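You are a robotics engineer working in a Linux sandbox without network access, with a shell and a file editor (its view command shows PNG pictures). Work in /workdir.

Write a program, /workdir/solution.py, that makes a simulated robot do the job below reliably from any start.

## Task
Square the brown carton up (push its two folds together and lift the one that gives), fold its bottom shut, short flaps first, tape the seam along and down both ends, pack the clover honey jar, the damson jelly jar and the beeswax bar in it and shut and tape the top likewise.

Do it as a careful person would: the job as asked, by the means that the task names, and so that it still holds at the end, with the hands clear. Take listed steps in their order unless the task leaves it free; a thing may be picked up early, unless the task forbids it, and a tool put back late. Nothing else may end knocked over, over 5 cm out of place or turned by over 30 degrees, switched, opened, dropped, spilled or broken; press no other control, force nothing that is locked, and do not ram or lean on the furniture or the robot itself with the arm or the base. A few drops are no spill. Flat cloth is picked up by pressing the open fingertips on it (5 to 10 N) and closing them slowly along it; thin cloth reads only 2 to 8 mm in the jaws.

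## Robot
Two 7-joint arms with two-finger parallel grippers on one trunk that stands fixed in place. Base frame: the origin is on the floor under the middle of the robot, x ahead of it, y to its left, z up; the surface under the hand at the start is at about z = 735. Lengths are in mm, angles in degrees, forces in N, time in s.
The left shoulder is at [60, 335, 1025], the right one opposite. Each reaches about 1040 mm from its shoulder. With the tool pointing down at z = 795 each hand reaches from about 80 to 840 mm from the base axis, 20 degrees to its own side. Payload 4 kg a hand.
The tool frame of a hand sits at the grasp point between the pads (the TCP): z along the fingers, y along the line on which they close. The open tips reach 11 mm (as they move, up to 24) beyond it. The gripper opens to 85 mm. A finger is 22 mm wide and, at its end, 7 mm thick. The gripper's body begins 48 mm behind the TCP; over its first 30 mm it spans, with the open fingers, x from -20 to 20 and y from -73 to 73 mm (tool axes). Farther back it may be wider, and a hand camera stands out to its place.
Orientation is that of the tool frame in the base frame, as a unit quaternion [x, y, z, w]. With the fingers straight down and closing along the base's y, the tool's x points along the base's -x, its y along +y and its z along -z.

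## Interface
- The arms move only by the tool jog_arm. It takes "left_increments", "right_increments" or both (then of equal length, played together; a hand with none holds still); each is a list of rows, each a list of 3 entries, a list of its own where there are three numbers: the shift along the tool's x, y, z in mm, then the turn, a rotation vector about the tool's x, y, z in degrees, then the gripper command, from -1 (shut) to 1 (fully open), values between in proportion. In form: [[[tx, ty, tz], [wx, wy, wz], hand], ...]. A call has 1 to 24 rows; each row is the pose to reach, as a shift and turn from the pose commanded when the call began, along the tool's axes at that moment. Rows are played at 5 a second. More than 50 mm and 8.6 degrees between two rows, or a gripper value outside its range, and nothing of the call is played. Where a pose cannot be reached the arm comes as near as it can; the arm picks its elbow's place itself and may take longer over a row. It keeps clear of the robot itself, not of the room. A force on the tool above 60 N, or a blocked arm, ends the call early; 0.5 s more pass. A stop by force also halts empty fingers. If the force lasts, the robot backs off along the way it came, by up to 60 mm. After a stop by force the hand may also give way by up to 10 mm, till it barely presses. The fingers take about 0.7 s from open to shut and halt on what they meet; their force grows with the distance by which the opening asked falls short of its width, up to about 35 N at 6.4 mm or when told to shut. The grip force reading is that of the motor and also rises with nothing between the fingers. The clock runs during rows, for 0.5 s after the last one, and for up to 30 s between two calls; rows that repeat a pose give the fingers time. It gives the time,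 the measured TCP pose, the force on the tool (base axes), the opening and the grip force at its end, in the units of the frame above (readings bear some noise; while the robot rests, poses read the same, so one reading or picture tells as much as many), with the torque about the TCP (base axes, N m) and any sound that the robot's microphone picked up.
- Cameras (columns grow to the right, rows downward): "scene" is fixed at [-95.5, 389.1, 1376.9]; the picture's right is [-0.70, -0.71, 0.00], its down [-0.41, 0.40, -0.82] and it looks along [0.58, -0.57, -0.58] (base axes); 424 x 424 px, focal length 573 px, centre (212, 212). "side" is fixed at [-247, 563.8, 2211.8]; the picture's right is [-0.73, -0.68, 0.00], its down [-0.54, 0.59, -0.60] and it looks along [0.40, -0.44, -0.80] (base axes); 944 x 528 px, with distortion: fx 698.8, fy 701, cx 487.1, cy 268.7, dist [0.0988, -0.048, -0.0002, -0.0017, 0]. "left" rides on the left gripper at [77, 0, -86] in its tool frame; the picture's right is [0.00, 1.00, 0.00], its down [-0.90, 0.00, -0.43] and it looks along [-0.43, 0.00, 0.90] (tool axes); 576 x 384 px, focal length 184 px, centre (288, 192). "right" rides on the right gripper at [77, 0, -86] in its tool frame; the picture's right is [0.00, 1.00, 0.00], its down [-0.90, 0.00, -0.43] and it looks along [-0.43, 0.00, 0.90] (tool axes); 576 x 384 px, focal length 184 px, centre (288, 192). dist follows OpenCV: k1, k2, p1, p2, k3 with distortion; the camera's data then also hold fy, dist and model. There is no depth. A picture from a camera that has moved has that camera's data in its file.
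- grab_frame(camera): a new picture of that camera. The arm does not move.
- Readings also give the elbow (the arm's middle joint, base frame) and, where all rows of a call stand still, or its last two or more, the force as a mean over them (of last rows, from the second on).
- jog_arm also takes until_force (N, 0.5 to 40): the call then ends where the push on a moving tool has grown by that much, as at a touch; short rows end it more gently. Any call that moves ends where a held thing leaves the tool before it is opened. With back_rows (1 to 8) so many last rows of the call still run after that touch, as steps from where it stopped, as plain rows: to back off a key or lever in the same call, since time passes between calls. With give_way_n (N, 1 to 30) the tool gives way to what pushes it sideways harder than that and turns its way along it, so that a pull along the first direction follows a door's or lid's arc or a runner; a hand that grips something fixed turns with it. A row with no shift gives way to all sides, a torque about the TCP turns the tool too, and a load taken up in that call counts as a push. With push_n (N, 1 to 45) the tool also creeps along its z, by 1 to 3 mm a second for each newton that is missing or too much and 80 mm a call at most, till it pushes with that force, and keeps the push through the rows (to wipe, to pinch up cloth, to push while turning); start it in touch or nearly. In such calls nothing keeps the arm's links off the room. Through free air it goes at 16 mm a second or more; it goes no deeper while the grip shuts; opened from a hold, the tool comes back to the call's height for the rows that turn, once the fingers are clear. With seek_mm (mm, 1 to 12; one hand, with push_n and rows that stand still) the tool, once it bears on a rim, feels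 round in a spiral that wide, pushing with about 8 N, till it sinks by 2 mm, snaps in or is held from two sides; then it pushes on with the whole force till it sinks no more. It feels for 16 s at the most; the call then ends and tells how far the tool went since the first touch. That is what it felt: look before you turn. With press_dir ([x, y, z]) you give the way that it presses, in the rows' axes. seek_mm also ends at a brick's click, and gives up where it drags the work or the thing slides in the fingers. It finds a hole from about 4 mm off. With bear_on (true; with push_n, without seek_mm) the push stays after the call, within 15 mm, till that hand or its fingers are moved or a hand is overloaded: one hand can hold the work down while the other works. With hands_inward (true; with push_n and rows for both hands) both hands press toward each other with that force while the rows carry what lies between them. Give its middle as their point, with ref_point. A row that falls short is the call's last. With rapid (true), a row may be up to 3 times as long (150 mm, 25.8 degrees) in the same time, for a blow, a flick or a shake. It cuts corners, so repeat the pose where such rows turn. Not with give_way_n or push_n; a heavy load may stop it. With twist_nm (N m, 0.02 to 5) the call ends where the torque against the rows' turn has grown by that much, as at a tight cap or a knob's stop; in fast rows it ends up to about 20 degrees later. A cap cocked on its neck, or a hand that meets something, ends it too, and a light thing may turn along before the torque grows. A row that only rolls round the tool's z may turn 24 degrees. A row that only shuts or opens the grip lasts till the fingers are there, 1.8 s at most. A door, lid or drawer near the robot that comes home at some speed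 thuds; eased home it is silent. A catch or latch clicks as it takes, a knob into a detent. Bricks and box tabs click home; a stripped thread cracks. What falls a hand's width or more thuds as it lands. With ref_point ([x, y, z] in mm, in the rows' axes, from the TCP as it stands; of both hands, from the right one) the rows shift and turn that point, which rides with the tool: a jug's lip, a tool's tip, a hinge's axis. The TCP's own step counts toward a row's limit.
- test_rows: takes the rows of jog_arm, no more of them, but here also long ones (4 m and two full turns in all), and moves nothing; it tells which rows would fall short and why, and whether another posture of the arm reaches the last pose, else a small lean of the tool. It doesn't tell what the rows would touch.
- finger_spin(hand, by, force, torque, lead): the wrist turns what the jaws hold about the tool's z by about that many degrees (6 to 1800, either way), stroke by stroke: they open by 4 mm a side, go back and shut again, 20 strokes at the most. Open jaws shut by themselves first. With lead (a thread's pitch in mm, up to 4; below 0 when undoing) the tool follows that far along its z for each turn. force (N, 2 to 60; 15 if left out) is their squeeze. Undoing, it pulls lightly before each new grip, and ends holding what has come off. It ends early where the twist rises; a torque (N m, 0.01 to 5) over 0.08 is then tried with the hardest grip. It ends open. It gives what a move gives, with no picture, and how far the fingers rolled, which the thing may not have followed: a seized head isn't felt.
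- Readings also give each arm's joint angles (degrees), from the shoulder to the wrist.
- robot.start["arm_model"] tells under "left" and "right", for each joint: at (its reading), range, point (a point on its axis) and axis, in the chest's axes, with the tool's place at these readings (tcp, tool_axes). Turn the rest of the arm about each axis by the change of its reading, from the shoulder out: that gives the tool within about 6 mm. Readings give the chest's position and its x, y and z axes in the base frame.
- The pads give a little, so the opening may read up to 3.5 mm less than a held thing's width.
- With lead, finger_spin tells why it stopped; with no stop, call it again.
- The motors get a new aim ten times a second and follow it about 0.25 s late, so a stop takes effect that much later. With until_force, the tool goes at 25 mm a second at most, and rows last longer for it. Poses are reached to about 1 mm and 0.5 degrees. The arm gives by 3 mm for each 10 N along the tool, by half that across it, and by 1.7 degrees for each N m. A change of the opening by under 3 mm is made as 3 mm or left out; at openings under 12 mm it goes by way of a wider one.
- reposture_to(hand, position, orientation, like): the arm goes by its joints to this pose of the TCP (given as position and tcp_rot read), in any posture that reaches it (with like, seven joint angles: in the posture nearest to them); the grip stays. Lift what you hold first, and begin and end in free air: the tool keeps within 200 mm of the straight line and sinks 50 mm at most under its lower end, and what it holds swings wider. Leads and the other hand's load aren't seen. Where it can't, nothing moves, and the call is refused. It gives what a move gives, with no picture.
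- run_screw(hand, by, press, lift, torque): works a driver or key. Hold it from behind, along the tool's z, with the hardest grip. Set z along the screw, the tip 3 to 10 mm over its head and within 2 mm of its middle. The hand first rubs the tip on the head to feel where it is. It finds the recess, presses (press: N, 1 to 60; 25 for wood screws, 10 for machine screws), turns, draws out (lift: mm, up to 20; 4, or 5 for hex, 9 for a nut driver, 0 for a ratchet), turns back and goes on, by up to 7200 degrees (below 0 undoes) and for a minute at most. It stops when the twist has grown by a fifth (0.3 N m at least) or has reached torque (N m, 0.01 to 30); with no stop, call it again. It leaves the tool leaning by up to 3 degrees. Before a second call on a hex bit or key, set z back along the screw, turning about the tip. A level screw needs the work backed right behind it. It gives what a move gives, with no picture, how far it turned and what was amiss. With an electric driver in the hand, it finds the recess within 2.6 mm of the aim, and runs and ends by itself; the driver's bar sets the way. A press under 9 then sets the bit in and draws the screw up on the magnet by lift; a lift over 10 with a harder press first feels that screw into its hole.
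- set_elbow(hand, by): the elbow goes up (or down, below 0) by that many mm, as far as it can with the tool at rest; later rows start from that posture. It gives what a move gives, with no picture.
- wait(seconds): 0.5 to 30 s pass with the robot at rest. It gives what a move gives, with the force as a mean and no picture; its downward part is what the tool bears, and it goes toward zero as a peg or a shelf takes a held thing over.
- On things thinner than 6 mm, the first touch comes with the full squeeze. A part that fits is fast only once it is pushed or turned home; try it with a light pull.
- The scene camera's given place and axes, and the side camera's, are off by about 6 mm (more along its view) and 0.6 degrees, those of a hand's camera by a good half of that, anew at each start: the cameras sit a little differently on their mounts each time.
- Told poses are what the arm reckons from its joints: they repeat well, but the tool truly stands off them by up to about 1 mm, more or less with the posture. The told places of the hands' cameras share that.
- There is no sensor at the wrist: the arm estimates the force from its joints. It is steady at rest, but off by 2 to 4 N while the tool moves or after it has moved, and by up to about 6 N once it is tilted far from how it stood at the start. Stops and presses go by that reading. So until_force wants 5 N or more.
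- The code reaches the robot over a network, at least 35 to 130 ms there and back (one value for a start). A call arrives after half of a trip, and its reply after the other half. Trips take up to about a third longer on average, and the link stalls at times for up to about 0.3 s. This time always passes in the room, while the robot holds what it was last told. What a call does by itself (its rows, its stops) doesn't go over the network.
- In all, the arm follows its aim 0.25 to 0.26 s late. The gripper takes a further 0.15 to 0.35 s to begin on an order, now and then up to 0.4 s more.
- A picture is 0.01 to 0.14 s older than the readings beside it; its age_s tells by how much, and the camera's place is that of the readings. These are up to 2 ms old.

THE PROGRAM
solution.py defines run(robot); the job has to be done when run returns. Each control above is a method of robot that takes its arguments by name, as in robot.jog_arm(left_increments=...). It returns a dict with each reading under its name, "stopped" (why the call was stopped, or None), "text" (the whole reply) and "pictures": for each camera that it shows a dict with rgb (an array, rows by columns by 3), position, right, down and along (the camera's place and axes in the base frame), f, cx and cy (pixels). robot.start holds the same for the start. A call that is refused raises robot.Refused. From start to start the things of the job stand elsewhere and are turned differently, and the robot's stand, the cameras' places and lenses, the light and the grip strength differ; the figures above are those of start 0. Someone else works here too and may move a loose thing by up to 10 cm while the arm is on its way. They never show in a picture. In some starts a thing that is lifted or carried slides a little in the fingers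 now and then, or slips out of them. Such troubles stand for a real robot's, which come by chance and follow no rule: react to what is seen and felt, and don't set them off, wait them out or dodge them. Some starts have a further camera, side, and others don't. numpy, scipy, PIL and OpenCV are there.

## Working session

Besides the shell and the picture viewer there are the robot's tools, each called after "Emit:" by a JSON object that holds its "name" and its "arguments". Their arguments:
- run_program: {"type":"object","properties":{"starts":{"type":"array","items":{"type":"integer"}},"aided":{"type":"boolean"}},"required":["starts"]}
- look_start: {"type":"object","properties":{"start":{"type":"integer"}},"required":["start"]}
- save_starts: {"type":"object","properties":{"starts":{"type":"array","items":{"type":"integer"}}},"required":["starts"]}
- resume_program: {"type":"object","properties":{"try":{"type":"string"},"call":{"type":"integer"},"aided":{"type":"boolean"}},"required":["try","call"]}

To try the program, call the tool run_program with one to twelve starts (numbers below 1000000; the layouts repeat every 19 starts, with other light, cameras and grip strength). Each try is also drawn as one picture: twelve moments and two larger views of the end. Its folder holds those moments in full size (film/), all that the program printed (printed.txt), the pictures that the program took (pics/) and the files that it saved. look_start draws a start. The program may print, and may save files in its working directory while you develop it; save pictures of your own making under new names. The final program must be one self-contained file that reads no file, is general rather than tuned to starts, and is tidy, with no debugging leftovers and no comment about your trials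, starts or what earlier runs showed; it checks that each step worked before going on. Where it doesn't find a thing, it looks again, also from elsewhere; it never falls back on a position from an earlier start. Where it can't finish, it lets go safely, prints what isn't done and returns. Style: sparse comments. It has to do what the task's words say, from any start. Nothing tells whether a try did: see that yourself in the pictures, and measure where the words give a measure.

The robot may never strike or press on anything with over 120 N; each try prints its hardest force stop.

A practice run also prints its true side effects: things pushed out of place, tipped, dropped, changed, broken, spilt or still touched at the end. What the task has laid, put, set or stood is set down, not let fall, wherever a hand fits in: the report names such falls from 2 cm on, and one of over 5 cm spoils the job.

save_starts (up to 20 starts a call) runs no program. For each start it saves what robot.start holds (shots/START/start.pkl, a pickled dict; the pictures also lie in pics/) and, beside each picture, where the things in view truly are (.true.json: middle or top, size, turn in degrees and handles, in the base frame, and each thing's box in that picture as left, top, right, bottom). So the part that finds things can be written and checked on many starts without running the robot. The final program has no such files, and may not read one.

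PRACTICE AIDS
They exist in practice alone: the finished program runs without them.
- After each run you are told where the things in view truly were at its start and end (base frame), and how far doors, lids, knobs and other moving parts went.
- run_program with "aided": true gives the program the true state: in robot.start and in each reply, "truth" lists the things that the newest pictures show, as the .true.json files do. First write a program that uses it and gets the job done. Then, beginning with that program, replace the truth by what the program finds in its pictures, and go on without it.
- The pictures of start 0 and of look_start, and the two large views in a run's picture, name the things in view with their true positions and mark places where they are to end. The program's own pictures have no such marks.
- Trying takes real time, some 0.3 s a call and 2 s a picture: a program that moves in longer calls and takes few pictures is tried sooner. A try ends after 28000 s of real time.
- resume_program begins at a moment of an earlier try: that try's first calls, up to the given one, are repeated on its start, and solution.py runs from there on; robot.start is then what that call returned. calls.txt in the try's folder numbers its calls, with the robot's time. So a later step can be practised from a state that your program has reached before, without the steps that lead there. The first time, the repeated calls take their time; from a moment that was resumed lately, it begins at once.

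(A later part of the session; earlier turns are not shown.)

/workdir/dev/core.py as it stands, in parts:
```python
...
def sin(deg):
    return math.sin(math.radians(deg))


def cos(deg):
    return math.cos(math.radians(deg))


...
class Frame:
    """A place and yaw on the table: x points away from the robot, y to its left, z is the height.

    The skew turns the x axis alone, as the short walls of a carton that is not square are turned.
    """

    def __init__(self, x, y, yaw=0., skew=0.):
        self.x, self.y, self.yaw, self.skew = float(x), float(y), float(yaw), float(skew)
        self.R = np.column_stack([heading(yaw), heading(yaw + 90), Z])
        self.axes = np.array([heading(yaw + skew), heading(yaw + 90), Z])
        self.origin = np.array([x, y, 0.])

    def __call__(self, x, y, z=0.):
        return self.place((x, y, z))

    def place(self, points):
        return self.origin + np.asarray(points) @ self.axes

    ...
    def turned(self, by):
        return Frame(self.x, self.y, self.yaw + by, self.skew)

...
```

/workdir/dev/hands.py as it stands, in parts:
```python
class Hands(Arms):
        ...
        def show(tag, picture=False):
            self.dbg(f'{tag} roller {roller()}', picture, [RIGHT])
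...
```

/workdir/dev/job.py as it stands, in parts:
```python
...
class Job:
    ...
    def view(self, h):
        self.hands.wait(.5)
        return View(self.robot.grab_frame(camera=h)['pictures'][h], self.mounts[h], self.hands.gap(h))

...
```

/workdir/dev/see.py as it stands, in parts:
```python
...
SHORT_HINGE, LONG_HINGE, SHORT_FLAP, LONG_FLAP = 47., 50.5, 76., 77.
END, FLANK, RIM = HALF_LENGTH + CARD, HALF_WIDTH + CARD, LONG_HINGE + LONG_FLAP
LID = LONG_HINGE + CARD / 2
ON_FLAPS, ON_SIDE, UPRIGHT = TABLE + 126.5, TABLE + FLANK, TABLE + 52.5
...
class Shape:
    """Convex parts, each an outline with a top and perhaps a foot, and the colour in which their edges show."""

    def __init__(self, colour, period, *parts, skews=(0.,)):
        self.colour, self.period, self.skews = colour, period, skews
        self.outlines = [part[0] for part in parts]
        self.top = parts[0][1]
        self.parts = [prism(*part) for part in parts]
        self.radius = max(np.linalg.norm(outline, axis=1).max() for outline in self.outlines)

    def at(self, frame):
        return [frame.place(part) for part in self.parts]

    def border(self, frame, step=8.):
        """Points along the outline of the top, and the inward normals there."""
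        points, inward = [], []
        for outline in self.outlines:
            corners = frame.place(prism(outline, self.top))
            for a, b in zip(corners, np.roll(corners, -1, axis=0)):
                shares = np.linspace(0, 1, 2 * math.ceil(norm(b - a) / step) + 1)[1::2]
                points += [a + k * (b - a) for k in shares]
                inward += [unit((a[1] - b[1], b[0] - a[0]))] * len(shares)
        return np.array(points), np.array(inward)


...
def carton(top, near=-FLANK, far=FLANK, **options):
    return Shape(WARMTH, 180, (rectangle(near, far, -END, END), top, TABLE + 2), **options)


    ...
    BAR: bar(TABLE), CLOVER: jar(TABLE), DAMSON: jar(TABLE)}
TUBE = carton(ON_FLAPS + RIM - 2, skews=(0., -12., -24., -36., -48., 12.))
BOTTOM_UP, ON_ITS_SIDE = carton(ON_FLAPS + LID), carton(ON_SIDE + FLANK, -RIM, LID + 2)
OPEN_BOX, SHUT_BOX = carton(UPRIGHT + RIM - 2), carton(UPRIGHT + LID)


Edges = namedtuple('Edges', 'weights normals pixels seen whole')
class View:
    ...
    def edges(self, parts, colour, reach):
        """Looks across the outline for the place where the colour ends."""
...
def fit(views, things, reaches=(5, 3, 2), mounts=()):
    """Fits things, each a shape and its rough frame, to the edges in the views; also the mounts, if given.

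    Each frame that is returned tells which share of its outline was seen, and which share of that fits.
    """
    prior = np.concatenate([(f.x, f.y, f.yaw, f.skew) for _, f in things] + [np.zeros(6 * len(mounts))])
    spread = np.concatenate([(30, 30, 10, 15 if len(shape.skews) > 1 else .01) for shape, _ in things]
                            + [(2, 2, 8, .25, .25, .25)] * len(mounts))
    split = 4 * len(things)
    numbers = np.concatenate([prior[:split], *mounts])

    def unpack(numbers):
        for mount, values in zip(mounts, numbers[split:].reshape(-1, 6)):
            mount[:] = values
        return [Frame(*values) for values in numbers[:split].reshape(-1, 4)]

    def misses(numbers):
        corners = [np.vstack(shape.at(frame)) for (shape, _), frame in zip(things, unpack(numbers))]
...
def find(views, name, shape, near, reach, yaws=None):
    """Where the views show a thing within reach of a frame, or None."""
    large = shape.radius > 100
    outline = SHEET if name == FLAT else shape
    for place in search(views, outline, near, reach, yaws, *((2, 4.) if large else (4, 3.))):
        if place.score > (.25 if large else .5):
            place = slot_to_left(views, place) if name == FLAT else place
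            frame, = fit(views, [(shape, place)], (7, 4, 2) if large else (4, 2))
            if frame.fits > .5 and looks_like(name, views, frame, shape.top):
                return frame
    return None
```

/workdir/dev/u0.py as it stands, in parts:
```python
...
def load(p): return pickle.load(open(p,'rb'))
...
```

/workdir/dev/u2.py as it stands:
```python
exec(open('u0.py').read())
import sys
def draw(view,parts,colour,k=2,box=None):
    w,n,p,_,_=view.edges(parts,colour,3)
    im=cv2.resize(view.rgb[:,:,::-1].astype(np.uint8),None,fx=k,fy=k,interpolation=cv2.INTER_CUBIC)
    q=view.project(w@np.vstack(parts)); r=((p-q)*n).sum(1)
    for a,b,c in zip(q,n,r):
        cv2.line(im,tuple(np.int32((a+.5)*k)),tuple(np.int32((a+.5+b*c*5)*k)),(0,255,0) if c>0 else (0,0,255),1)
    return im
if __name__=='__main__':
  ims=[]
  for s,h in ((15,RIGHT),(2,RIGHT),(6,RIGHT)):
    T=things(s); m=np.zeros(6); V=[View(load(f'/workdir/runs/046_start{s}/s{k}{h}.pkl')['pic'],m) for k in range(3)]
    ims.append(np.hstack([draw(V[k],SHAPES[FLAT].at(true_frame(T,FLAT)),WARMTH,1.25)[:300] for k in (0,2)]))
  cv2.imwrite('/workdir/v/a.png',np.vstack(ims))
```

```bash
cd /workdir/dev; cat job.py dbg.py; cat u0.py u7.py mont.py
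```

```text
PARKED = {LEFT: Pose((470, 130, 1065), tool(90), 85.), RIGHT: Pose((470, -470, 1065), tool(-90), 85.)}
POSTURE = {LEFT: (9, 22, -26, 77, 9, 83, 56), RIGHT: (-50, 22, -46, 85, 15, 81, 88)}
# Where each thing goes along the carton, how the hand leans to fit in there, and how high it grips.
SLOTS = {CLOVER: (75., -20., 52.), DAMSON: (-75., 40., 52.), BAR: (0., 15., 28.)}
FLOOR = 2 * CARD


class Job:
    def __init__(self, robot):
        self.robot, self.hands = robot, Hands(robot)
        self.mounts = {h: np.zeros(6) for h in HANDS}
        self.bench = self.box = self.gun_home = None
        self.loose = [FLAT, GUN, *GOODS]

    def view(self, h):
        self.hands.wait(.5)
        return View(self.robot.grab_frame(camera=h)['pictures'][h], self.mounts[h], self.hands.gap(h))

    def park(self):
        """Brings the empty hands up and apart, and unwinds an arm that has come into an odd posture."""
        hands = self.hands
        hands.rise(SAFE)
        hands.attempt({h: [Pose(PARKED[h].p, PARKED[h].R, 85.)] for h in HANDS}, step=45.)
        for h in HANDS:
            if abs(hands.joints(h) - POSTURE[h]).max() > 55:
                hands.dbg('odd', False, [h])
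                hands.attempt({h: [Pose(PARKED[h].p + Z * 45)]})
                hands.reposture(h, PARKED[h].shifted(Z * 45), POSTURE[h])
        if any(norm(hands.aim[h].p - PARKED[h].p) > 1 for h in HANDS):
            hands.move({h: [PARKED[h]] for h in HANDS})
        hands.dbg('parked')

    def sweep(self, shift=0.):
        """Views of the whole table from both hands."""
        self.park()
        views = {h: [] for h in HANDS}
        for x, turn in ((417, 12), (470, 90), (523, 180)):
            self.hands.both(lambda h: Pose((x + shift, SIDE[h] * (255 + shift) - 125, 1065), tool(SIDE[h] * turn)), ())
            for h in HANDS:
                views[h].append(self.view(h))
        return views

    def find_loose(self, views, name):
        h, y = {FLAT: (None, -130), GUN: (RIGHT, -500)}.get(name, (LEFT, 130))
        everything = views[LEFT] + views[RIGHT]
        return (find(views.get(h, everything), name, SHAPES[name], Frame(470, y), 360)
                or find(everything, name, SHAPES[name], Frame(470, -150), 620))

    def survey(self, attempt):
        """Finds everything, and on these things how the two cameras sit on their mounts."""
        views = self.sweep(40. * (0, 1, -1)[attempt % 3])
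        everything, mounts = views[LEFT] + views[RIGHT], list(self.mounts.values())
        for mount in mounts:
            mount[:] = 0
        sheet, = search(everything, SHEET, Frame(460, -130), 340, cell=5.)
        flat, = fit(everything, [(SHAPES[FLAT], slot_to_left(everything, sheet))], (9, 5, 3), mounts)
        things = {FLAT: flat if flat.fits > .7 else None, **{name: self.find_loose(views, name) for name in self.loose[1:]}}
        missing = [name for name, frame in things.items() if frame is None]
        if missing:
            raise Trouble('not found: ' + ', '.join(missing))
        frames = fit(everything, [(SHAPES[name], frame) for name, frame in things.items()], (3, 2), mounts)
        self.bench = Bench(everything, dict(zip(things, frames)))

    def look(self, h, frame, height, turn):
        """A view with the hand's camera over a place, or as near to that as the arm likes."""
        R = tool(turn)
        pose = Pose(frame(0, 0, height) - 54 * R[:, 0], R, 85.)
        for _ in range(15):
            if strain(h, pose):
                pose = pose.shifted(.1 * ((380, SIDE[h] * 300, height) - pose.p))
        self.hands.rise(SAFE, [h])
        self.hands.go(h, pose, step=45.)
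        return self.view(h)

    def locate(self, name, turn=None):
        """Looks where a loose thing lies now: from above its last place, else all over the table."""
        things = self.bench.things
        h = LEFT if name in GOODS else RIGHT
        for _ in range(4):
            last = things[name]
            facing = {GUN: last.yaw - 180, FLAT: wrap(last.yaw, 180) - 180}.get(name, turn)
            middle = Frame(*last(-20, 0)[:2]) if name == GUN else last
            view = self.look(h, middle, SAFE + 40 * (name == FLAT), facing)
            for other in set(things) & set(GOODS) - {name} if h == LEFT else ():
                things[other] = find([view], other, SHAPES[other], things[other], 120) or things[other]
            found = find([view], name, SHAPES[name], last, 130) or self.find_loose(self.sweep(), name)
            if found is None:
                break
            things[name] = found
            if found.distance(last) < 30:
                return found
        raise Trouble(f'the {name} was not found')

    def see_carton(self, shape):
        """Looks at the standing carton from above; None if it does not have that shape."""
        height = max(shape.top + 170, SAFE)
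        for above in (0, 70, 0):
            last = self.box
            view = self.look(RIGHT, last, height + above, last.yaw - 180)
            box = find([view], CARTON, shape, last, 130, last.yaw + np.arange(-48, 49, 3))
            if box:
                self.box = box
                if box.distance(last) < 35 and box.seen > .8:
                    return box if box.fits > .7 else None
        return None

    def carton_at_work(self, shape, height, goal=None):
        """The stiff carton's place, after bringing it to where there is room to work on it."""
        goal = goal or self.bench.work
        for _ in range(3):
            box = self.see_carton(shape)
            if box is None:
                raise Trouble('the carton does not stand as it should')
            box = Frame(box.x, box.y, box.yaw)
            if abs(box.x - goal.x) < 15 and abs(box.y - goal.y) < 20 and abs(box.yaw - goal.yaw) < 6:
                return box
            self.hands.slide(box, goal, height)
            self.box = goal
            self.park()
        raise Trouble('the carton does not stay at the work place')

    def take(self, name, choose):
        """Grips a loose thing in the pose chosen for its place, looking once more on the way down."""
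        hands, things = self.hands, self.bench.things
        h = LEFT if name in GOODS else RIGHT
        for _ in range(4):
            frame = self.locate(name, swing_and_turn(choose(things[name]).R, SIDE[h])[1])
            pose = choose(frame)
            high = Pose(pose.p + Z * 200, pose.R, 85.)
            hands.go(h, Pose(R=pose.R), high.at_height(max(high.p[2], SAFE - 40)), high.shifted(-Z * 100))
            again, = fit([self.view(h)], [(SHAPES[name], frame)])
            hands.dbg(f'again {name} {again.distance(frame):.1f} {again.fits:.2f} {again.seen:.2f}', False, [h])
            if again.fits < .4 or again.distance(frame) > 5:
                continue
            hands.go(h, pose.shifted(Z * 70), step=15)
            if hands.touch(h, -Z * 70, 10):
                continue
            hands.grip({h: 0. if name == GUN else WIDTH[name] - 6})
            hands.dbg('gripped', False, [h])
            if -5 < hands.gap(h) - WIDTH[name] < 3:
                return frame, pose
            hands.grip({h: pose.gap})
        raise Trouble(f'the {name} could not be gripped')

    def carry(self, name, pose, goal, lift):
        """Carries a gripped thing low over the table to a goal, sets it down and lets go."""
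        hands, start = self.hands, self.bench.things[name]
        h = LEFT if name in GOODS else RIGHT

        def at(k, z):
            frame = start.toward(goal, k)
            return Pose(frame.place(start.local(pose.p)) + Z * z, frame.R @ start.R.T @ pose.R)
        hands.go(h, at(0, lift), step=8)
        hands.go(h, at(.5, lift), at(1, lift), step=14, turn=4)
        self.bench.things[name] = goal
        self.set_down(h, at(1, 0), pose.gap)

    def set_down(self, h, pose, gap):
        hands = self.hands
        hands.touch(h, Z * (pose.p[2] - 1 - hands.aim[h].p[2]), 8)
        hands.dbg('set', False, [h])
        hands.grip({h: gap})
        hands.shift(h, Z * 60, step=15, letting_go=True)

    def move_gun(self, goal):
        frame, pose = self.take(GUN, lambda gun: gun_grip(gun, 0))
        self.gun_home = self.gun_home or frame
        self.carry(GUN, pose, Frame(goal.x, goal.y, frame.yaw + wrap(goal.yaw - frame.yaw)), 4)

    def gun_handy(self):
        gun = self.locate(GUN)
        return gun.y < -605 and gun.x < 570 and -5 < gun.yaw < 32 and strain(RIGHT, gun_grip(gun, GUN_LEAN)) < 8

    def make_room(self, attempt):
        """Moves the gun and whatever lies on the work place aside."""
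        bench = self.bench

        def hinders(name):
            _, lean, height = SLOTS[name]
            return bench.in_the_way(bench.things[name]) or bench.grasp(name, bench.things[name], TABLE + height, [lean])[1] < 8
        for name in sorted(set(GOODS) & set(self.loose), key=lambda name: -bench.things[name].y):
            if hinders(name):
                height = TABLE + SLOTS[name][2]
                _, pose = self.take(name, lambda frame: bench.grasp(name, frame, height, (0, 20, 35, -20))[0])
                self.carry(name, pose, *bench.aside(name, pose))
                if bench.in_the_way(self.locate(name, 90)):
                    raise Trouble(f'the {name} is still in the way')
        self.park()
        self.ready_gun()

    def ready_gun(self):
        for _ in range(3):
            if self.gun_handy():
                return
            self.move_gun(self.bench.gun_stand())
        raise Trouble('the tape gun could not be laid ready')

    def stand_up(self, attempt):
        """Slides the flat carton to the work place, opens it and stands it on its top flaps."""
        hands, work = self.hands, self.bench.work
        goal = Frame(work.x, work.y - HALF_WIDTH)
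        for _ in range(7):
            flat = self.locate(FLAT)
            flat = Frame(flat.x, flat.y, wrap(flat.yaw))
            if abs(flat.x - goal.x) < 10 and abs(flat.y - goal.y) < 20 and abs(flat.yaw) < 4:
                break
            step = goal if abs(flat.yaw) < 80 else goal.turned(flat.yaw - 70 * np.sign(flat.yaw))
            hands.drag_flat([flat] + self.bench.flat_way(flat, step))
            self.bench.things[FLAT] = step
            self.park()
        else:
            raise Trouble('the flat carton does not slide to the work place')
        tube = hands.open_tube(flat)
        hands.clasp_tube(tube)
        self.box = Frame(work.x, work.y, 3)
        hands.roll_over(tube, ON_SIDE + 6, self.box, ON_FLAPS, 85., 58., 8.)
        hands.leave_ends(self.box, ON_FLAPS)
        self.park()
        if not self.see_carton(TUBE):
            raise Trouble('the carton does not stand')
        self.loose.remove(FLAT)
        del self.bench.things[FLAT]

    def square_up(self, attempt):
        for bend in (45., 45., 48.):
            tube = self.see_carton(TUBE)
            if tube is None:
                raise Trouble('the carton does not stand')
            if abs(tube.skew) < 6 and tube.distance(self.bench.work) < 15 and abs(tube.yaw - self.bench.work.yaw) < 6:
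                return
            self.hands.square(tube, self.bench.work, bend if tube.skew < -3 else 0.)
            self.box = self.bench.work
            self.park()
        raise Trouble('the corners do not stay square')

    def fold_bottom(self, attempt):
        if attempt == 0 or self.see_carton(TUBE):
            self.square_up(attempt) if attempt else None
            self.hands.fold_bottom(Frame(self.box.x, self.box.y, self.box.yaw + self.box.skew / 3))
            self.park()
        if not self.see_carton(BOTTOM_UP):
            raise Trouble('the flaps do not stay folded')

    def seal(self, shape, height):
        """Tapes the upper seam and lays the gun down again."""
        hands = self.hands
        self.ready_gun()
        box = self.carton_at_work(shape, height)
        gun, pose = self.take(GUN, lambda gun: gun_grip(gun, GUN_LEAN))
        held = pose.R.T @ gun.R, pose.R.T @ (gun(*ROLLER, GUN_HEIGHT) - pose.p)
        hands.shift(RIGHT, Z * 12, step=4)
        hands.tape(box, height, held)
        hands.go(RIGHT, gun_grip(gun, GUN_LEAN, 300, 0), gun_grip(gun, GUN_LEAN, 30, 0), step=25)
        self.set_down(RIGHT, pose, pose.gap)
        self.park()
        box = self.see_carton(shape)
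        self.taped(box, height)

    def taped(self, box, height):
        views = {}
        for h in HANDS:
            views[h] = self.look(h, Frame(*box(0, SIDE[h] * 250)[:2]), SAFE + 30, box.yaw - 180 * (h == RIGHT))

    def turn_upright(self, attempt):
        work = self.bench.work
        middle = Frame(work.x, work.y - 45, 12)
        box = self.carton_at_work(BOTTOM_UP, ON_FLAPS)
        self.hands.turn_over(box, ON_FLAPS, middle, ON_SIDE)
        self.box = middle
        self.park()
        box = self.carton_at_work(ON_ITS_SIDE, ON_SIDE, middle)
        self.hands.turn_over(box, ON_SIDE, work, UPRIGHT)
        self.box = work
        self.park()
        if not self.see_carton(OPEN_BOX):
            raise Trouble('the carton does not stand upright')

    def pack(self, name):
        hands, bench = self.hands, self.bench
        y, lean, height = SLOTS[name]
        box = self.carton_at_work(OPEN_BOX, UPRIGHT)
        self.park()
        frame, pose = self.take(name, lambda frame: bench.grasp(name, frame, TABLE + height, [lean])[0])
        goal = Pose(box(0, y, TABLE + FLOOR + height), box.tool(90, lean, 90))
        high = Pose(box(0, y * .55, UPRIGHT + 200), box.tool(90, max(lean, 0), 90))
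        rim = Pose(box(0, y * .7, TABLE + 160), box.tool(90, max(lean, -12), 90))
        hands.shift(LEFT, Z * 12, step=5)
        self.view(LEFT)
        hands.rise(high.p[2], [LEFT], step=25)
        hands.go(LEFT, Pose((min(pose.p[0], box.x), max(pose.p[1], 130), high.p[2])), high, step=25)
        self.view(LEFT)
        hands.go(LEFT, rim, goal.shifted(Z * 50), step=15, turn=4)
        hands.touch(LEFT, -Z * 51, 8)
        hands.dbg('down', True, [LEFT])
        hands.grip({LEFT: WIDTH[name] + 7})
        hands.go(LEFT, goal.shifted(Z * 50), rim, high, step=20)
        self.loose.remove(name)
        del bench.things[name]
        self.park()

    def fold_top(self, attempt):
        self.hands.fold_top(self.carton_at_work(OPEN_BOX, UPRIGHT))
        self.park()
        if not self.see_carton(SHUT_BOX):
            raise Trouble('the flaps do not stay folded')

    def tidy(self, attempt):
        if self.gun_home:
            self.move_gun(self.gun_home)
        self.park()

    def run(self):
        steps = [('find the things', self.survey), ('make room', self.make_room),
                 ('open the carton', self.stand_up), ('square it up', self.square_up),
                 ('fold the bottom', self.fold_bottom), ('tape the bottom', lambda _: self.seal(BOTTOM_UP, ON_FLAPS)),
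                 ('turn the carton upright', self.turn_upright),
                 *[('pack the ' + name, lambda _, name=name: self.pack(name)) for name in GOODS],
                 ('fold the top', self.fold_top), ('tape the top', lambda _: self.seal(SHUT_BOX, UPRIGHT)),
                 ('put the tape gun back', self.tidy)]
        for k, (what, step) in enumerate(steps):
            self.hands.dbg('STEP ' + what, False, [])
            for attempt in range(1):
                try:
                    step(attempt)
                    break
                except Trouble as trouble:
                    self.hands.dbg('trouble', True)
                    print(f'Trouble at "{what}": {trouble}')
            else:
                print('Not done: ' + ', '.join(what for what, _ in steps[k:]))
                return
        print('Done.')


def run(robot):
    Job(robot).run()


import pickle, sys, traceback, time
np.set_printoptions(precision=1, suppress=True, linewidth=200)
LOG = open('log.txt', 'w'); COUNT = [0]; LAST = {}
def log(*a): print(*a, file=LOG, flush=True)


def truth(reply):
    return {x['name']: x for x in reply.get('truth') or []}


def state(T):
    out = [''.join(w[0] for w in k.split()[2:]) + f"={t['now']:.0f}" for k, t in sorted(T.items()) if 'now' in t and not k.endswith(('back wall', 'right wall'))]
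    if 'brown carton left wall' in T and 'brown carton right wall' in T:
        l, r = (np.array(T[f'brown carton {k} wall']['centre']) for k in ('left', 'right'))
        out += [f"| box {(l + r) / 2} {wrap(bearing(l - r) - 90, 180):.1f}"]
    out += [f"| {k.split()[0]} {t['centre']} {t.get('yaw', '')} {t.get('tilt', '')}" for k, t in T.items() if k.endswith(('jar', 'bar', 'gun', 'brown carton'))]
    return ' '.join(out).replace('.0,', ',').replace('.0]', ']').replace('.0 ', ' ')


def snap(arms, cam, name):
    r = arms.robot.grab_frame(camera=cam)
    p = r['pictures'][cam]; COUNT[0] += 1
    cv2.imwrite(f'd{COUNT[0]:03d}_{name}.png', p['rgb'][:, :, ::-1])
    if cam in HANDS:
        pickle.dump(dict(pic=p, truth=r.get('truth'), gap=arms.gap(cam), aim=(arms.position(cam), arms.orientation(cam)), mount=LAST.get('mounts', {}).get(cam)), open(f'd{COUNT[0]:03d}_{name}.pkl', 'wb'))
    if r.get('truth'): log(f'   ST{COUNT[0]}', state(truth(r)))
    return p


def dbg(a, tag, picture=False, hands=HANDS):
    log(f"[{tag}] t={a.reading['clock']} n={LAST.get('calls')}", *a.sounds[getattr(a, 'told', 0):])
    a.told = len(a.sounds)
    for h in hands:
        log('  ', h[0], a.position(h), 'lag', a.lag(h), 'F', a.force(h), 'T', a.torque(h), a.gap(h), ' '.join(f'{q:.0f}' for q in a.joints(h)))
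    if picture and (PICTURES or tag == 'trouble'):
        snap(a, 'scene', tag.split()[0])
    if tag == 'trouble': log(traceback.format_exc()[-900:])


def view(self, h):
    self.hands.wait(.5)
    LAST['mounts'] = self.mounts
    return View(snap(self.hands, h, h), self.mounts[h], self.hands.gap(h))


_note = Arms.note
def note(self, reply):
    _note(self, reply)
    extra = [l[:170] for l in reply['text'].split('\n') if l and not l.startswith(('clock', 'left_', 'right_', 'chest', 'left joints', 'right joints', 'heard', 'stops so far', 'stopped in row', 'waited'))]
    if extra: log('   NOTE', extra)


_find = find
def find(views, name, *a, **k):
    f = _find(views, name, *a, **k)
    log('   find', name, f and f'{f.x:.1f} {f.y:.1f} {f.yaw:.1f} sk {f.skew:.1f} fits {f.fits:.2f} seen {f.seen:.2f}')
    return f


_Bench = Bench.__init__
def bench(self, *a):
    _Bench(self, *a); log('BENCH', self.edge, self.work.x, {k[:4]: (round(f.x), round(f.y), round(f.yaw)) for k, f in self.things.items()}, LAST['mounts'])


class Counting:
    def __init__(self, robot): self.__dict__['r'] = robot
    def __getattr__(self, k):
        v = getattr(self.r, k)
        if k in ('jog_arm', 'wait', 'grab_frame', 'reposture_to', 'test_rows'): LAST['calls'] = LAST.get('calls', 0) + 1
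        return v


PICTURES = True
Arms.note, Arms.dbg, Job.view, Bench.__init__ = note, dbg, view, bench
_run = run
def run(robot):
    t = time.time(); _run(Counting(robot)); print('real', round(time.time() - t))
exec(open('core.py').read()+open('see.py').read())
import pickle,glob,time,json
np.set_printoptions(precision=1, suppress=True, linewidth=200)
def load(p): return pickle.load(open(p,'rb'))
def things(i):
    T={}
    for f in glob.glob(f'/workdir/shots/{i}/pics/*.true.json'):
        for t in json.load(open(f))['things']: T[t['name']]=t
    return T
def true_frame(T,name):
    t=T.get({FLAT:'brown carton',GUN:'red tape gun'}.get(name,name))
    if t is None: return None
    if name==FLAT:
        f=Frame(*t['centre'][:2],t['yaw']+90); return Frame(*f(0,-75)[:2],f.yaw)
    return Frame(*t['centre'][:2],t['yaw'])
def err(f,t,per=360):
    return 'n/a' if t is None else f'{f.x-t.x:.1f} {f.y-t.y:.1f} {wrap(f.yaw-t.yaw,per) if per>1 else 0:.1f}'
exec(open('u2.py').read().split("if __name__")[0])
run=glob.glob(f'/workdir/runs/{sys.argv[1]}*')[0]; ims=[]
for a in sys.argv[2:]:
    n,sh=a.split(':'); D=load(glob.glob(f'{run}/d{int(n):03d}_*.pkl')[0]); v=View(D['pic'],D['mount'],D['gap']); shape=globals()[sh]
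    f=find([v],CARTON,shape,Frame(445,-205),130,np.arange(-30,60,3))
    if f is None: print(a,None); f=Frame(445,-205,25)
    else: print(a,f.origin,f.yaw,f.skew,f.fits,state if 0 else '')
    ims.append(draw(v,shape.at(f),WARMTH,2.4)[:520,340:1040])
while len(ims)%2: ims.append(ims[0]*0)
cv2.imwrite('/workdir/v/a.png',np.vstack([np.hstack(ims[k:k+2]) for k in range(0,len(ims),2)]))
import sys, glob, cv2, numpy as np, os
run = sorted(glob.glob('/workdir/runs/*'))[-1] if sys.argv[1]=='-' else glob.glob('/workdir/runs/'+sys.argv[1]+'*')[0]
cols=int(sys.argv[2]); w=int(sys.argv[3])
fs=[]
for a in sys.argv[4:]: fs+=sorted(glob.glob(f'{run}/{a}.png'), key=(lambda f: f) if '/' in a else os.path.getmtime)
ims=[]
for f in fs:
    im=cv2.imread(f)
    if im.shape[1]==944: im=im[40:460,250:720]
    im=cv2.resize(im,(w,int(im.shape[0]*w/im.shape[1])),interpolation=cv2.INTER_CUBIC if w>im.shape[1] else cv2.INTER_AREA)
    cv2.putText(im,os.path.basename(f)[:-4],(4,16),0,.55,(0,255,255),2); ims.append(im)
rows=[]
for i in range(0,len(ims),cols):
    r=ims[i:i+cols]; h=max(x.shape[0] for x in r)
    r=[np.pad(x,((0,h-x.shape[0]),(0,0),(0,0))) for x in r]; r+= [np.zeros_like(r[0])]*(cols-len(r))
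    rows.append(np.hstack(r))
cv2.imwrite('/workdir/v/a.png',np.vstack(rows)); print(run,len(ims))
```

View /workdir/v/a.png

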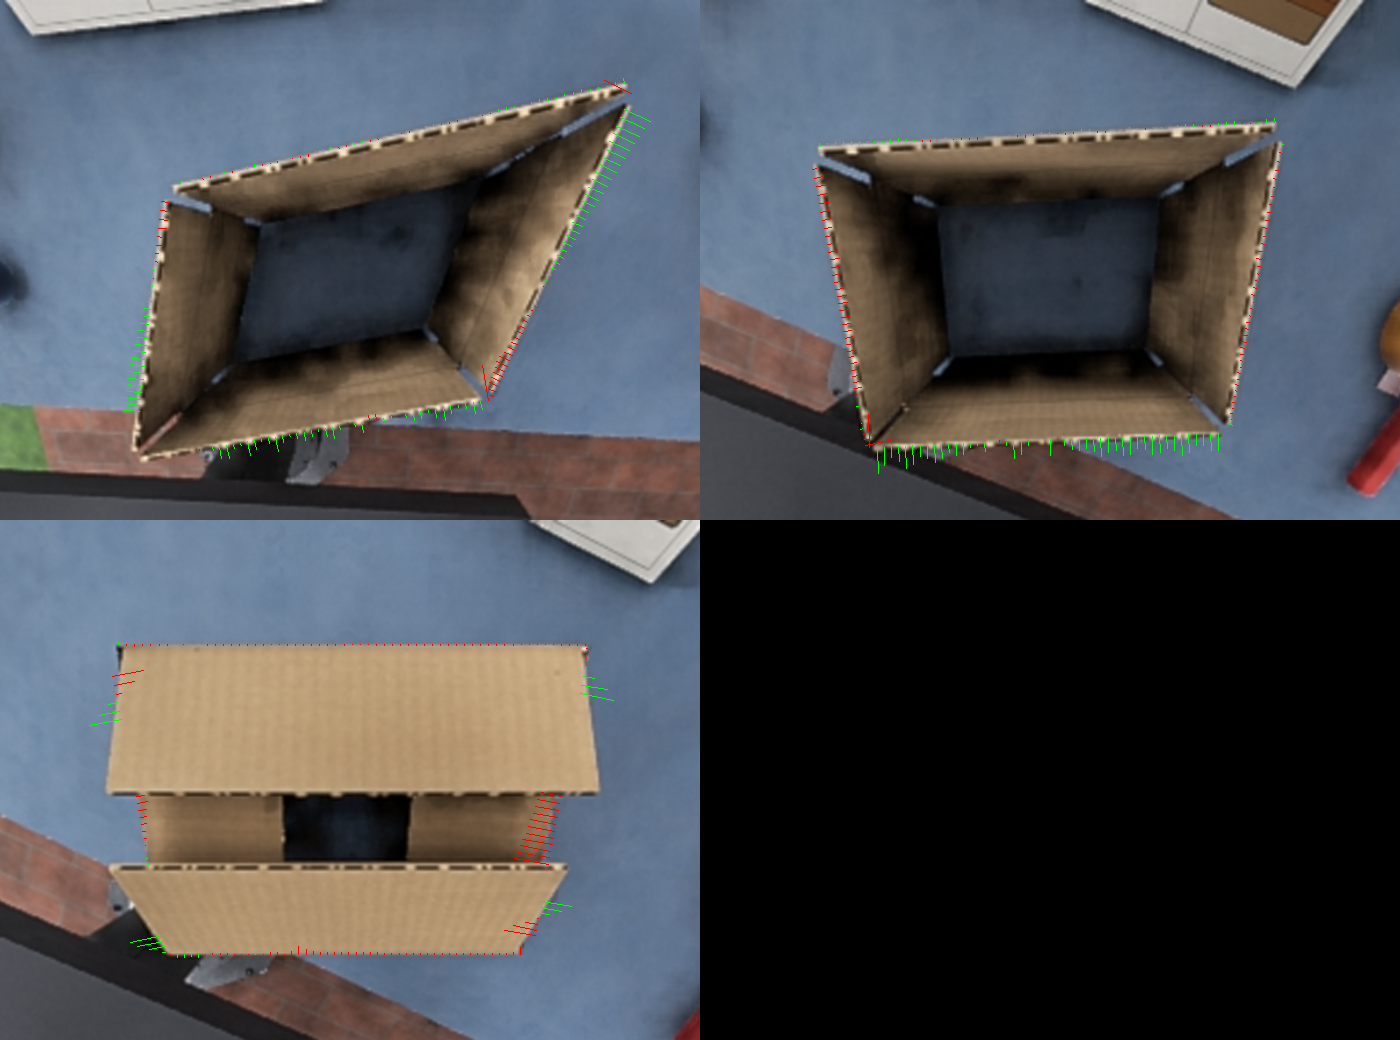

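```bash
cd /workdir; cat dev/u2.py; tail -40 runs/047_start13/log.txt; ls runs/047_start13 | head -80; cat runs/047_start13/printed.txt | tail -30
```

```text
exec(open('u0.py').read())
import sys
def draw(view,parts,colour,k=2,box=None):
    w,n,p,_,_=view.edges(parts,colour,3)
    im=cv2.resize(view.rgb[:,:,::-1].astype(np.uint8),None,fx=k,fy=k,interpolation=cv2.INTER_CUBIC)
    q=view.project(w@np.vstack(parts)); r=((p-q)*n).sum(1)
    for a,b,c in zip(q,n,r):
        cv2.line(im,tuple(np.int32((a+.5)*k)),tuple(np.int32((a+.5+b*c*5)*k)),(0,255,0) if c>0 else (0,0,255),1)
    return im
if __name__=='__main__':
  ims=[]
  for s,h in ((15,RIGHT),(2,RIGHT),(6,RIGHT)):
    T=things(s); m=np.zeros(6); V=[View(load(f'/workdir/runs/046_start{s}/s{k}{h}.pkl')['pic'],m) for k in range(3)]
    ims.append(np.hstack([draw(V[k],SHAPES[FLAT].at(true_frame(T,FLAT)),WARMTH,1.25)[:300] for k in (0,2)]))
  cv2.imwrite('/workdir/v/a.png',np.vstack(ims))
   find carton 442.5 -203.6 13.8 sk -27.1 fits 0.77 seen 1.00
[pinched] t=221.2 n=127
   l [416.9 -97.2 974.7] lag [ 0.6 -0.4  0.2] F [ 1.6 -1.9  0.3] T [0.1 0.3 0.1] 3.6 40 38 -19 67 12 77 -45
   r [ 468.6 -309.6  974.1] lag [-0.2  0.8 -0.4] F [-0.7  2.  -0.8] T [ 0.1 -0.1 -0.1] 3.6 -21 21 -32 98 12 64 -28
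   ST25 bbf=0 btf=0 fbf=0 ftf=0 lbf=-0 ltf=0 lw=60 rbf=-0 rtf=-0 | box [ 438.  -202.5  861. ] 16.1 | brown [363, -186, 861] -73 90 | clover [540, 174, 768] -36 0 | damson [420, 174, 768] 169 0 | beeswax [667, 196, 747] -54 0
[parked] t=242.1 n=134
   l [ 469.5  129.4 1066.4] lag [-0.5 -0.6  1.4] F [ 1.6 -0.5  0.1] T [0.1 0.2 0.1] 84.8 3 24 -36 77 14 83 52
   r [ 470.5 -470.1 1064.7] lag [ 0.5 -0.1 -0.3] F [ 0.2  3.2 -2.4] T [-0.3  0.1 -0.1] 84.8 -55 26 -56 81 21 84 89
   ST26 bbf=0 btf=1 fbf=0 ftf=1 lbf=1 ltf=0 lw=88 rbf=0 rtf=-0 | box [ 441. -207.  861.] 27.7 | brown [371, -240, 861] -62 90 | clover [540, 174, 768] -36 0 | damson [420, 174, 768] 169 0 | beeswax [667, 196, 747] -54 0
   find carton 440.8 -207.2 27.7 sk -2.6 fits 0.85 seen 1.00
[STEP fold the bottom] t=245.5 n=137
[deep] t=255.7 n=140
   l [ 407.9 -140.9  886.5] lag [ 1.  -0.8  0.8] F [ 2.3 -2.2  1. ] T [-0.   0.2  0.1] 0.0 38 41 -25 82 20 51 -5
   r [ 475.3 -272.7  884.9] lag [ 0.6  1.6 -0.8] F [-2.9  3.2 -0.8] T [ 0.  -0.1 -0.2] 0.0 -13 30 -20 101 1 54 -68
   ST27 bbf=0 btf=0 fbf=0 ftf=1 lbf=148 ltf=0 lw=87 rbf=149 rtf=-0 | box [ 441. -207.  861.] 27.7 | brown [372, -240, 861] -62 90 | clover [540, 174, 768] -36 0 | damson [420, 174, 768] 169 0 | beeswax [667, 196, 747] -54 0
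[short] t=269.2 n=143
   l [ 407.  -140.6 1061.4] lag [ 0.1 -0.5  0.7] F [-0.5 -0.2 -1. ] T [0.1 0.1 0.1] 0.0 39 34 -28 62 15 78 0
   r [ 474.6 -273.8 1060.5] lag [-0.1  0.5 -0.2] F [-2.4  1.6 -2.5] T [-0.1 -0.2 -0.3] 0.0 -14 20 -22 82 -2 83 -69
   ST28 bbf=0 btf=0 fbf=0 ftf=1 lbf=100 ltf=0 lw=87 rbf=100 rtf=-0 | box [ 441. -207.  861.] 27.7 | brown [371, -240, 861] -62 90 | clover [540, 174, 768] -36 0 | damson [420, 174, 768] 169 0 | beeswax [667, 196, 747] -54 0
[long] t=278.2 n=146
   l [ 409.8 -205.3  933.7] lag [-0.9 -2.   7.8] F [-2.8 -2.4  8.9] T [0.1 0.2 0.1] 0.0 50 31 -4 108 56 -6 42
   r [ 473.3 -209.2  933.8] lag [2.4 1.9 7.9] F [ 1.7  4.  18. ] T [-0.5 -0.  -0.1] 0.0 -34 50 -47 87 -9 72 25
   ST29 bbf=90 btf=0 fbf=90 ftf=1 lbf=94 ltf=0 lw=87 rbf=94 rtf=-0 | box [ 441. -207.  861.] 27.7 | brown [371, -240, 861] -62 90 | clover [540, 174, 768] -36 0 | damson [420, 174, 768] 169 0 | beeswax [667, 196, 747] -54 0
[parked] t=299.5 n=150
   l [ 470.  130. 1066.] lag [0. 0. 1.] F [-0.1  0.1  1.2] T [ 0.1 -0.1  0.1] 85.1 -3 27 -47 77 19 84 47
   r [ 470.3 -469.5 1065. ] lag [0.3 0.5 0. ] F [-0.6  1.5 -1.6] T [-0.1 -0.1 -0.3] 85.1 -58 29 -63 81 25 85 86
   ST30 bbf=53 btf=0 fbf=53 ftf=1 lbf=93 ltf=0 lw=87 rbf=93 rtf=-0 | brown [371, -240, 861] -62 90 | clover [540, 174, 768] -36 0 | damson [420, 174, 768] 169 0 | beeswax [667, 196, 747] -54 0
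   find carton 440.2 -209.0 27.7 sk -0.0 fits 0.65 seen 1.00
[trouble] t=302.9 n=153
   l [ 469.8  129.7 1066. ] lag [-0.2 -0.3  1. ] F [-0.7 -0.6  0.8] T [ 0.3 -0.1  0. ] 85.1 -3 27 -47 77 19 84 47
   r [ 393.1 -232.1 1083.9] lag [0.1 0.2 0.2] F [-1.3 -0.6 -2.4] T [ 0.2 -0.2  0.1] 85.1 -24 8 -46 93 6 81 5
   ST31 bbf=53 btf=0 fbf=53 ftf=1 lbf=93 ltf=0 lw=87 rbf=93 rtf=-0 | box [ 441. -207.  861.] 27.7 | brown [371, -240, 861] -62 90 | clover [540, 174, 768] -36 0 | damson [420, 174, 768] 169 0 | beeswax [667, 196, 747] -54 0
Traceback (most recent call last):
  File "solution.py", line 1280, in run
    step(attempt)
    ~~~~^^^^^^^^^
  File "solution.py", line 1198, in fold_bottom
    raise Trouble('the flaps do not stay folded')
<run_path>.Trouble: the flaps do not stay folded

calls.txt
d001_left.pkl
d001_left.png
d002_right.pkl
d002_right.png
d003_left.pkl
d003_left.png
d004_right.pkl
d004_right.png
d005_left.pkl
d005_left.png
d006_right.pkl
d006_right.png
d007_left.pkl
d007_left.png
d008_left.pkl
d008_left.png
d009_left.pkl
d009_left.png
d010_left.pkl
d010_left.png
d011_left.pkl
d011_left.png
d012_left.pkl
d012_left.png
d013_right.pkl
d013_right.png
d014_right.pkl
d014_right.png
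d015_right.pkl
d015_right.png
d016_right.pkl
d016_right.png
d017_right.pkl
d017_right.png
d018_right.pkl
d018_right.png
d019_a86.png
d020_slid.png
d021_opened.png
d022_rolled.png
d023_right.pkl
d023_right.png
d024_right.pkl
d024_right.png
d025_pinched.png
d026_right.pkl
d026_right.png
d027_deep.png
d028_short.png
d029_long.png
d030_right.pkl
d030_right.png
d031_trouble.png
film
film.png
log.txt
pics
printed.txt
solution.py
Trouble at "fold the bottom": the flaps do not stay folded
Not done: fold the bottom, tape the bottom, turn the carton upright, pack the clover honey jar, pack the damson jelly jar, pack the beeswax bar, fold the top, tape the top, put the tape gun back
real 440
```

```bash
cd /workdir/dev; python3 - <<'EOF'
import re
s=open('core.py').read()
s=s.replace('''    The skew turns the x axis alone, as the short walls of a carton that is not square are turned.
    """

    def __init__(self, x, y, yaw=0., skew=0.):
        self.x, self.y, self.yaw, self.skew = float(x), float(y), float(yaw), float(skew)
''','''    A carton's frame also has a skew, which turns the x axis alone, and the angles of its long upper flaps.
    """

    def __init__(self, x, y, yaw=0., skew=0., *folds):
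        self.x, self.y, self.yaw, self.skew = float(x), float(y), float(yaw), float(skew)
        self.folds = folds or (0., 0.)
''')
open('core.py','w').write(s)
s=open('see.py').read()
s=s.replace('''    """Convex parts, each an outline with a top and perhaps a foot, and the colour in which their edges show."""

    def __init__(self, colour, period, *parts, skews=(0.,)):
        self.colour, self.period, self.skews = colour, period, skews
''','''    """Convex parts, each an outline with a top and perhaps a foot, and the colour in which their edges show.

    A carton may have one of several skews, and long upper flaps at one of several angles.
    """

    def __init__(self, colour, period, *parts, skews=(0.,), folds=()):
        self.colour, self.period, self.skews, self.folds = colour, period, skews, folds
''')
s=s.replace('''        return [frame.place(part) for part in self.parts]
''','''        flaps = [[(side * (FLANK - r * sin(angle)), y, self.top + r * cos(angle)) for r in (0, LONG_FLAP) for y in (-FW, FW)]
                 for side, angle in zip((-1, 1), frame.folds) if self.folds]
        return [frame.place(part) for part in self.parts + flaps]
''')
s=s.replace('''TUBE = carton(ON_FLAPS + RIM - 2, skews=(0., -12., -24., -36., -48., 12.))
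BOTTOM_UP, ON_ITS_SIDE = carton(ON_FLAPS + LID), carton(ON_SIDE + FLANK, -RIM, LID + 2)
OPEN_BOX, SHUT_BOX = carton(UPRIGHT + RIM - 2), carton(UPRIGHT + LID)
''','''TUBE = carton(ON_FLAPS + RIM - 2, skews=(0., -12., -24., -36., -48., 12.))
ON_ITS_SIDE, OPEN_BOX = carton(ON_SIDE + FLANK, -RIM, LID + 2), carton(UPRIGHT + RIM - 2)
BOTTOM_UP, SHUT_BOX = (carton(height + LID, folds=range(36, 91, 6)) for height in (ON_FLAPS, UPRIGHT))
FW=112.
''')
s=s.replace('''    prior = np.concatenate([(f.x, f.y, f.yaw, f.skew) for _, f in things] + [np.zeros(6 * len(mounts))])
    spread = np.concatenate([(30, 30, 10, 15 if len(shape.skews) > 1 else .01) for shape, _ in things]
                            + [(2, 2, 8, .25, .25, .25)] * len(mounts))
    split = 4 * len(things)
''','''    prior = np.concatenate([(f.x, f.y, f.yaw, f.skew, *f.folds) for _, f in things] + [np.zeros(6 * len(mounts))])
    spread = np.concatenate([(30, 30, 10, 15 if len(shape.skews) > 1 else 1.5 if shape.folds else .01, 10, 10)
                             for shape, _ in things] + [(2, 2, 8, .25, .25, .25)] * len(mounts))
    split = 6 * len(things)
''')
s=s.replace("numbers[:split].reshape(-1, 4)]","numbers[:split].reshape(-1, 6)]")
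s=s.replace('''            frame, = fit(views, [(shape, place)], (7, 4, 2) if large else (4, 2))
''','''            place = max((Frame(place.x, place.y, place.yaw, place.skew, fold, fold) for fold in shape.folds or [0]),
                        key=lambda f: sum(len(view.edges(shape.at(f), shape.colour, 4).pixels) for view in views))
            frame, = fit(views, [(shape, place)], (7, 4, 2) if large else (4, 2))
''')
open('see.py','w').write(s)
s=open('u7.py').read()
s=s.replace("f.fits,state if 0 else ''","f.fits,f.folds")
open('u7.py','w').write(s)
EOF
for w in 110. 112. 113.5; do sed -i "s/^FW=.*/FW=$w/" see.py; python3 u7.py 047 30:BOTTOM_UP; done;  python3 u7.py 047 26:BOTTOM_UP 30:TUBE 30:OPEN_BOX 26:OPEN_BOX 30:SHUT_BOX
```

```text
30:BOTTOM_UP [ 442.6 -207.     0. ] 27.757366124341626 -4.236339533297437 0.6222222222222222 (np.float64(52.65415113244869), np.float64(59.32715959451187))
30:BOTTOM_UP [ 431.5 -212.4    0. ] 32.48814452147656 -4.3563425791397785 0.5555555555555556 (np.float64(63.82730422077582), np.float64(53.98831270869884))
30:BOTTOM_UP None
26:BOTTOM_UP None
30:TUBE None
30:OPEN_BOX [ 440.2 -208.9    0. ] 27.71411461225901 -0.00038223066793254494 0.6582914572864321 (np.float64(0.0), np.float64(0.0))
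26:OPEN_BOX None
30:SHUT_BOX [ 332.3 -289.     0. ] 27.256957051697626 0.22856548037800323 0.5263157894736842 (np.float64(75.01836871914107), np.float64(72.0))
```

```bash
cd /workdir/dev; for w in 104. 105. 106. 107. 108. ; do sed -i "s/^FW=.*/FW=$w/" see.py; python3 u7.py 047 30:BOTTOM_UP; done; sed -i "s/^FW=.*/FW=107./" see.py; python3 u7.py 047 30:BOTTOM_UP; python3 - <<'EOF'
import pickle,glob
D=pickle.load(open(glob.glob('/workdir/runs/047*/d030*.pkl')[0],'rb'))
for t in D['truth']:
    if 'carton' in t['name']: print({k:v for k,v in t.items() if k!='box'})
EOF
```

```text
30:BOTTOM_UP None
30:BOTTOM_UP [ 442.6 -208.5    0. ] 27.524686638072897 -2.254179161428503 0.5729166666666666 (np.float64(52.99012746776382), np.float64(50.00243989137018))
30:BOTTOM_UP [ 440.7 -209.3    0. ] 27.79385683725486 -2.366260218175375 0.5959595959595959 (np.float64(55.37055366544481), np.float64(50.265511009283706))
30:BOTTOM_UP [ 438.2 -210.5    0. ] 27.79539442550285 -2.556715850851936 0.6170212765957447 (np.float64(58.421747209222964), np.float64(50.43418037456862))
30:BOTTOM_UP [ 438. -210.    0.] 27.7389965439403 -2.9647042610554704 0.6382978723404256 (np.float64(58.44228435193818), np.float64(51.66972713321705))
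30:BOTTOM_UP [ 438.2 -210.5    0. ] 27.79539442550285 -2.556715850851936 0.6170212765957447 (np.float64(58.421747209222964), np.float64(50.43418037456862))
{'name': 'brown carton', 'centre': [371.0, -240.0, 861.0], 'size': [220.0, 101.0, 4.0], 'yaw': -62.0, 'tilt': 90, 'foot_top_z': [811.0, 912.0]}
{'name': 'brown carton inside', 'top': [439.0, -204.0, 906.0], 'size': [208.0, 138.0], 'yaw': -62.0}
{'name': 'brown carton front bottom flap', 'centre': [398.0, -226.0, 935.0], 'handles': [[403.0, -183.0, 953.0]], 'moves': 'turns', 'axis': [-0.47, 0.89, 0.0], 'pivot': [371.0, -240.0, 912.0], 'now': 53.3, 'shut_open': [90.0, 0.0]}
{'name': 'brown carton back bottom flap', 'centre': [483.0, -189.0, 935.0], 'handles': [[478.0, -231.0, 953.0]], 'moves': 'turns', 'axis': [0.47, -0.89, 0.0], 'pivot': [510.0, -175.0, 912.0], 'now': 53.3, 'shut_open': [90.0, 0.0]}
{'name': 'brown carton left bottom flap', 'centre': [405.0, -143.0, 906.0], 'handles': [[439.0, -160.0, 905.0]], 'moves': 'turns', 'axis': [0.91, 0.42, 0.0], 'pivot': [389.0, -108.0, 908.0], 'now': 92.7, 'shut_open': [90.0, 0.0]}
{'name': 'brown carton right bottom flap', 'centre': [476.0, -272.0, 906.0], 'handles': [[442.0, -255.0, 904.0]], 'moves': 'turns', 'axis': [-0.91, -0.43, 0.0], 'pivot': [492.0, -306.0, 908.0], 'now': 93.3, 'shut_open': [90.0, 0.0]}
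{'name': 'brown carton left wall', 'centre': [389.0, -108.0, 861.0], 'moves': 'turns', 'axis': [0.0, 0.0, 1.0], 'pivot': [457.0, -78.0, 861.0], 'now': 87.4, 'shut_open': [90.0, 0.0]}
{'name': 'brown carton back wall', 'centre': [510.0, -175.0, 861.0], 'moves': 'turns', 'axis': [0.0, 0.0, 1.0], 'pivot': [559.0, -273.0, 861.0], 'now': 92.6, 'shut_open': [90.0, 0.0]}
{'name': 'brown carton front top flap', 'centre': [372.0, -240.0, 773.0], 'handles': [[372.0, -240.0, 743.0]], 'moves': 'turns', 'axis': [0.47, -0.89, 0.0], 'pivot': [371.0, -240.0, 811.0], 'now': 1.2, 'shut_open': [90.0, 0.0]}
{'name': 'brown carton right top flap', 'centre': [492.0, -306.0, 777.0], 'handles': [[492.0, -306.0, 747.0]], 'moves': 'turns', 'axis': [0.91, 0.43, 0.0], 'pivot': [492.0, -306.0, 815.0], 'now': -0.0, 'shut_open': [90.0, 0.0]}
{'name': 'brown carton left top flap', 'centre': [389.0, -108.0, 777.0], 'handles': [[389.0, -108.0, 747.0]], 'moves': 'turns', 'axis': [-0.91, -0.42, 0.0], 'pivot': [389.0, -108.0, 815.0], 'now': 0.0, 'shut_open': [90.0, 0.0]}
{'name': 'brown carton back top flap', 'centre': [510.0, -175.0, 773.0], 'handles': [[510.0, -175.0, 743.0]], 'moves': 'turns', 'axis': [-0.47, 0.89, 0.0], 'pivot': [510.0, -175.0, 811.0], 'now': 0.4, 'shut_open': [90.0, 0.0]}
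{'name': 'carton leaflet', 'centre': [746.0, -117.0, 868.0], 'size': [420.0, 193.0, 265.0], 'yaw': -82.0, 'tilt': 0, 'foot_top_z': [735.0, 1000.0]}
```

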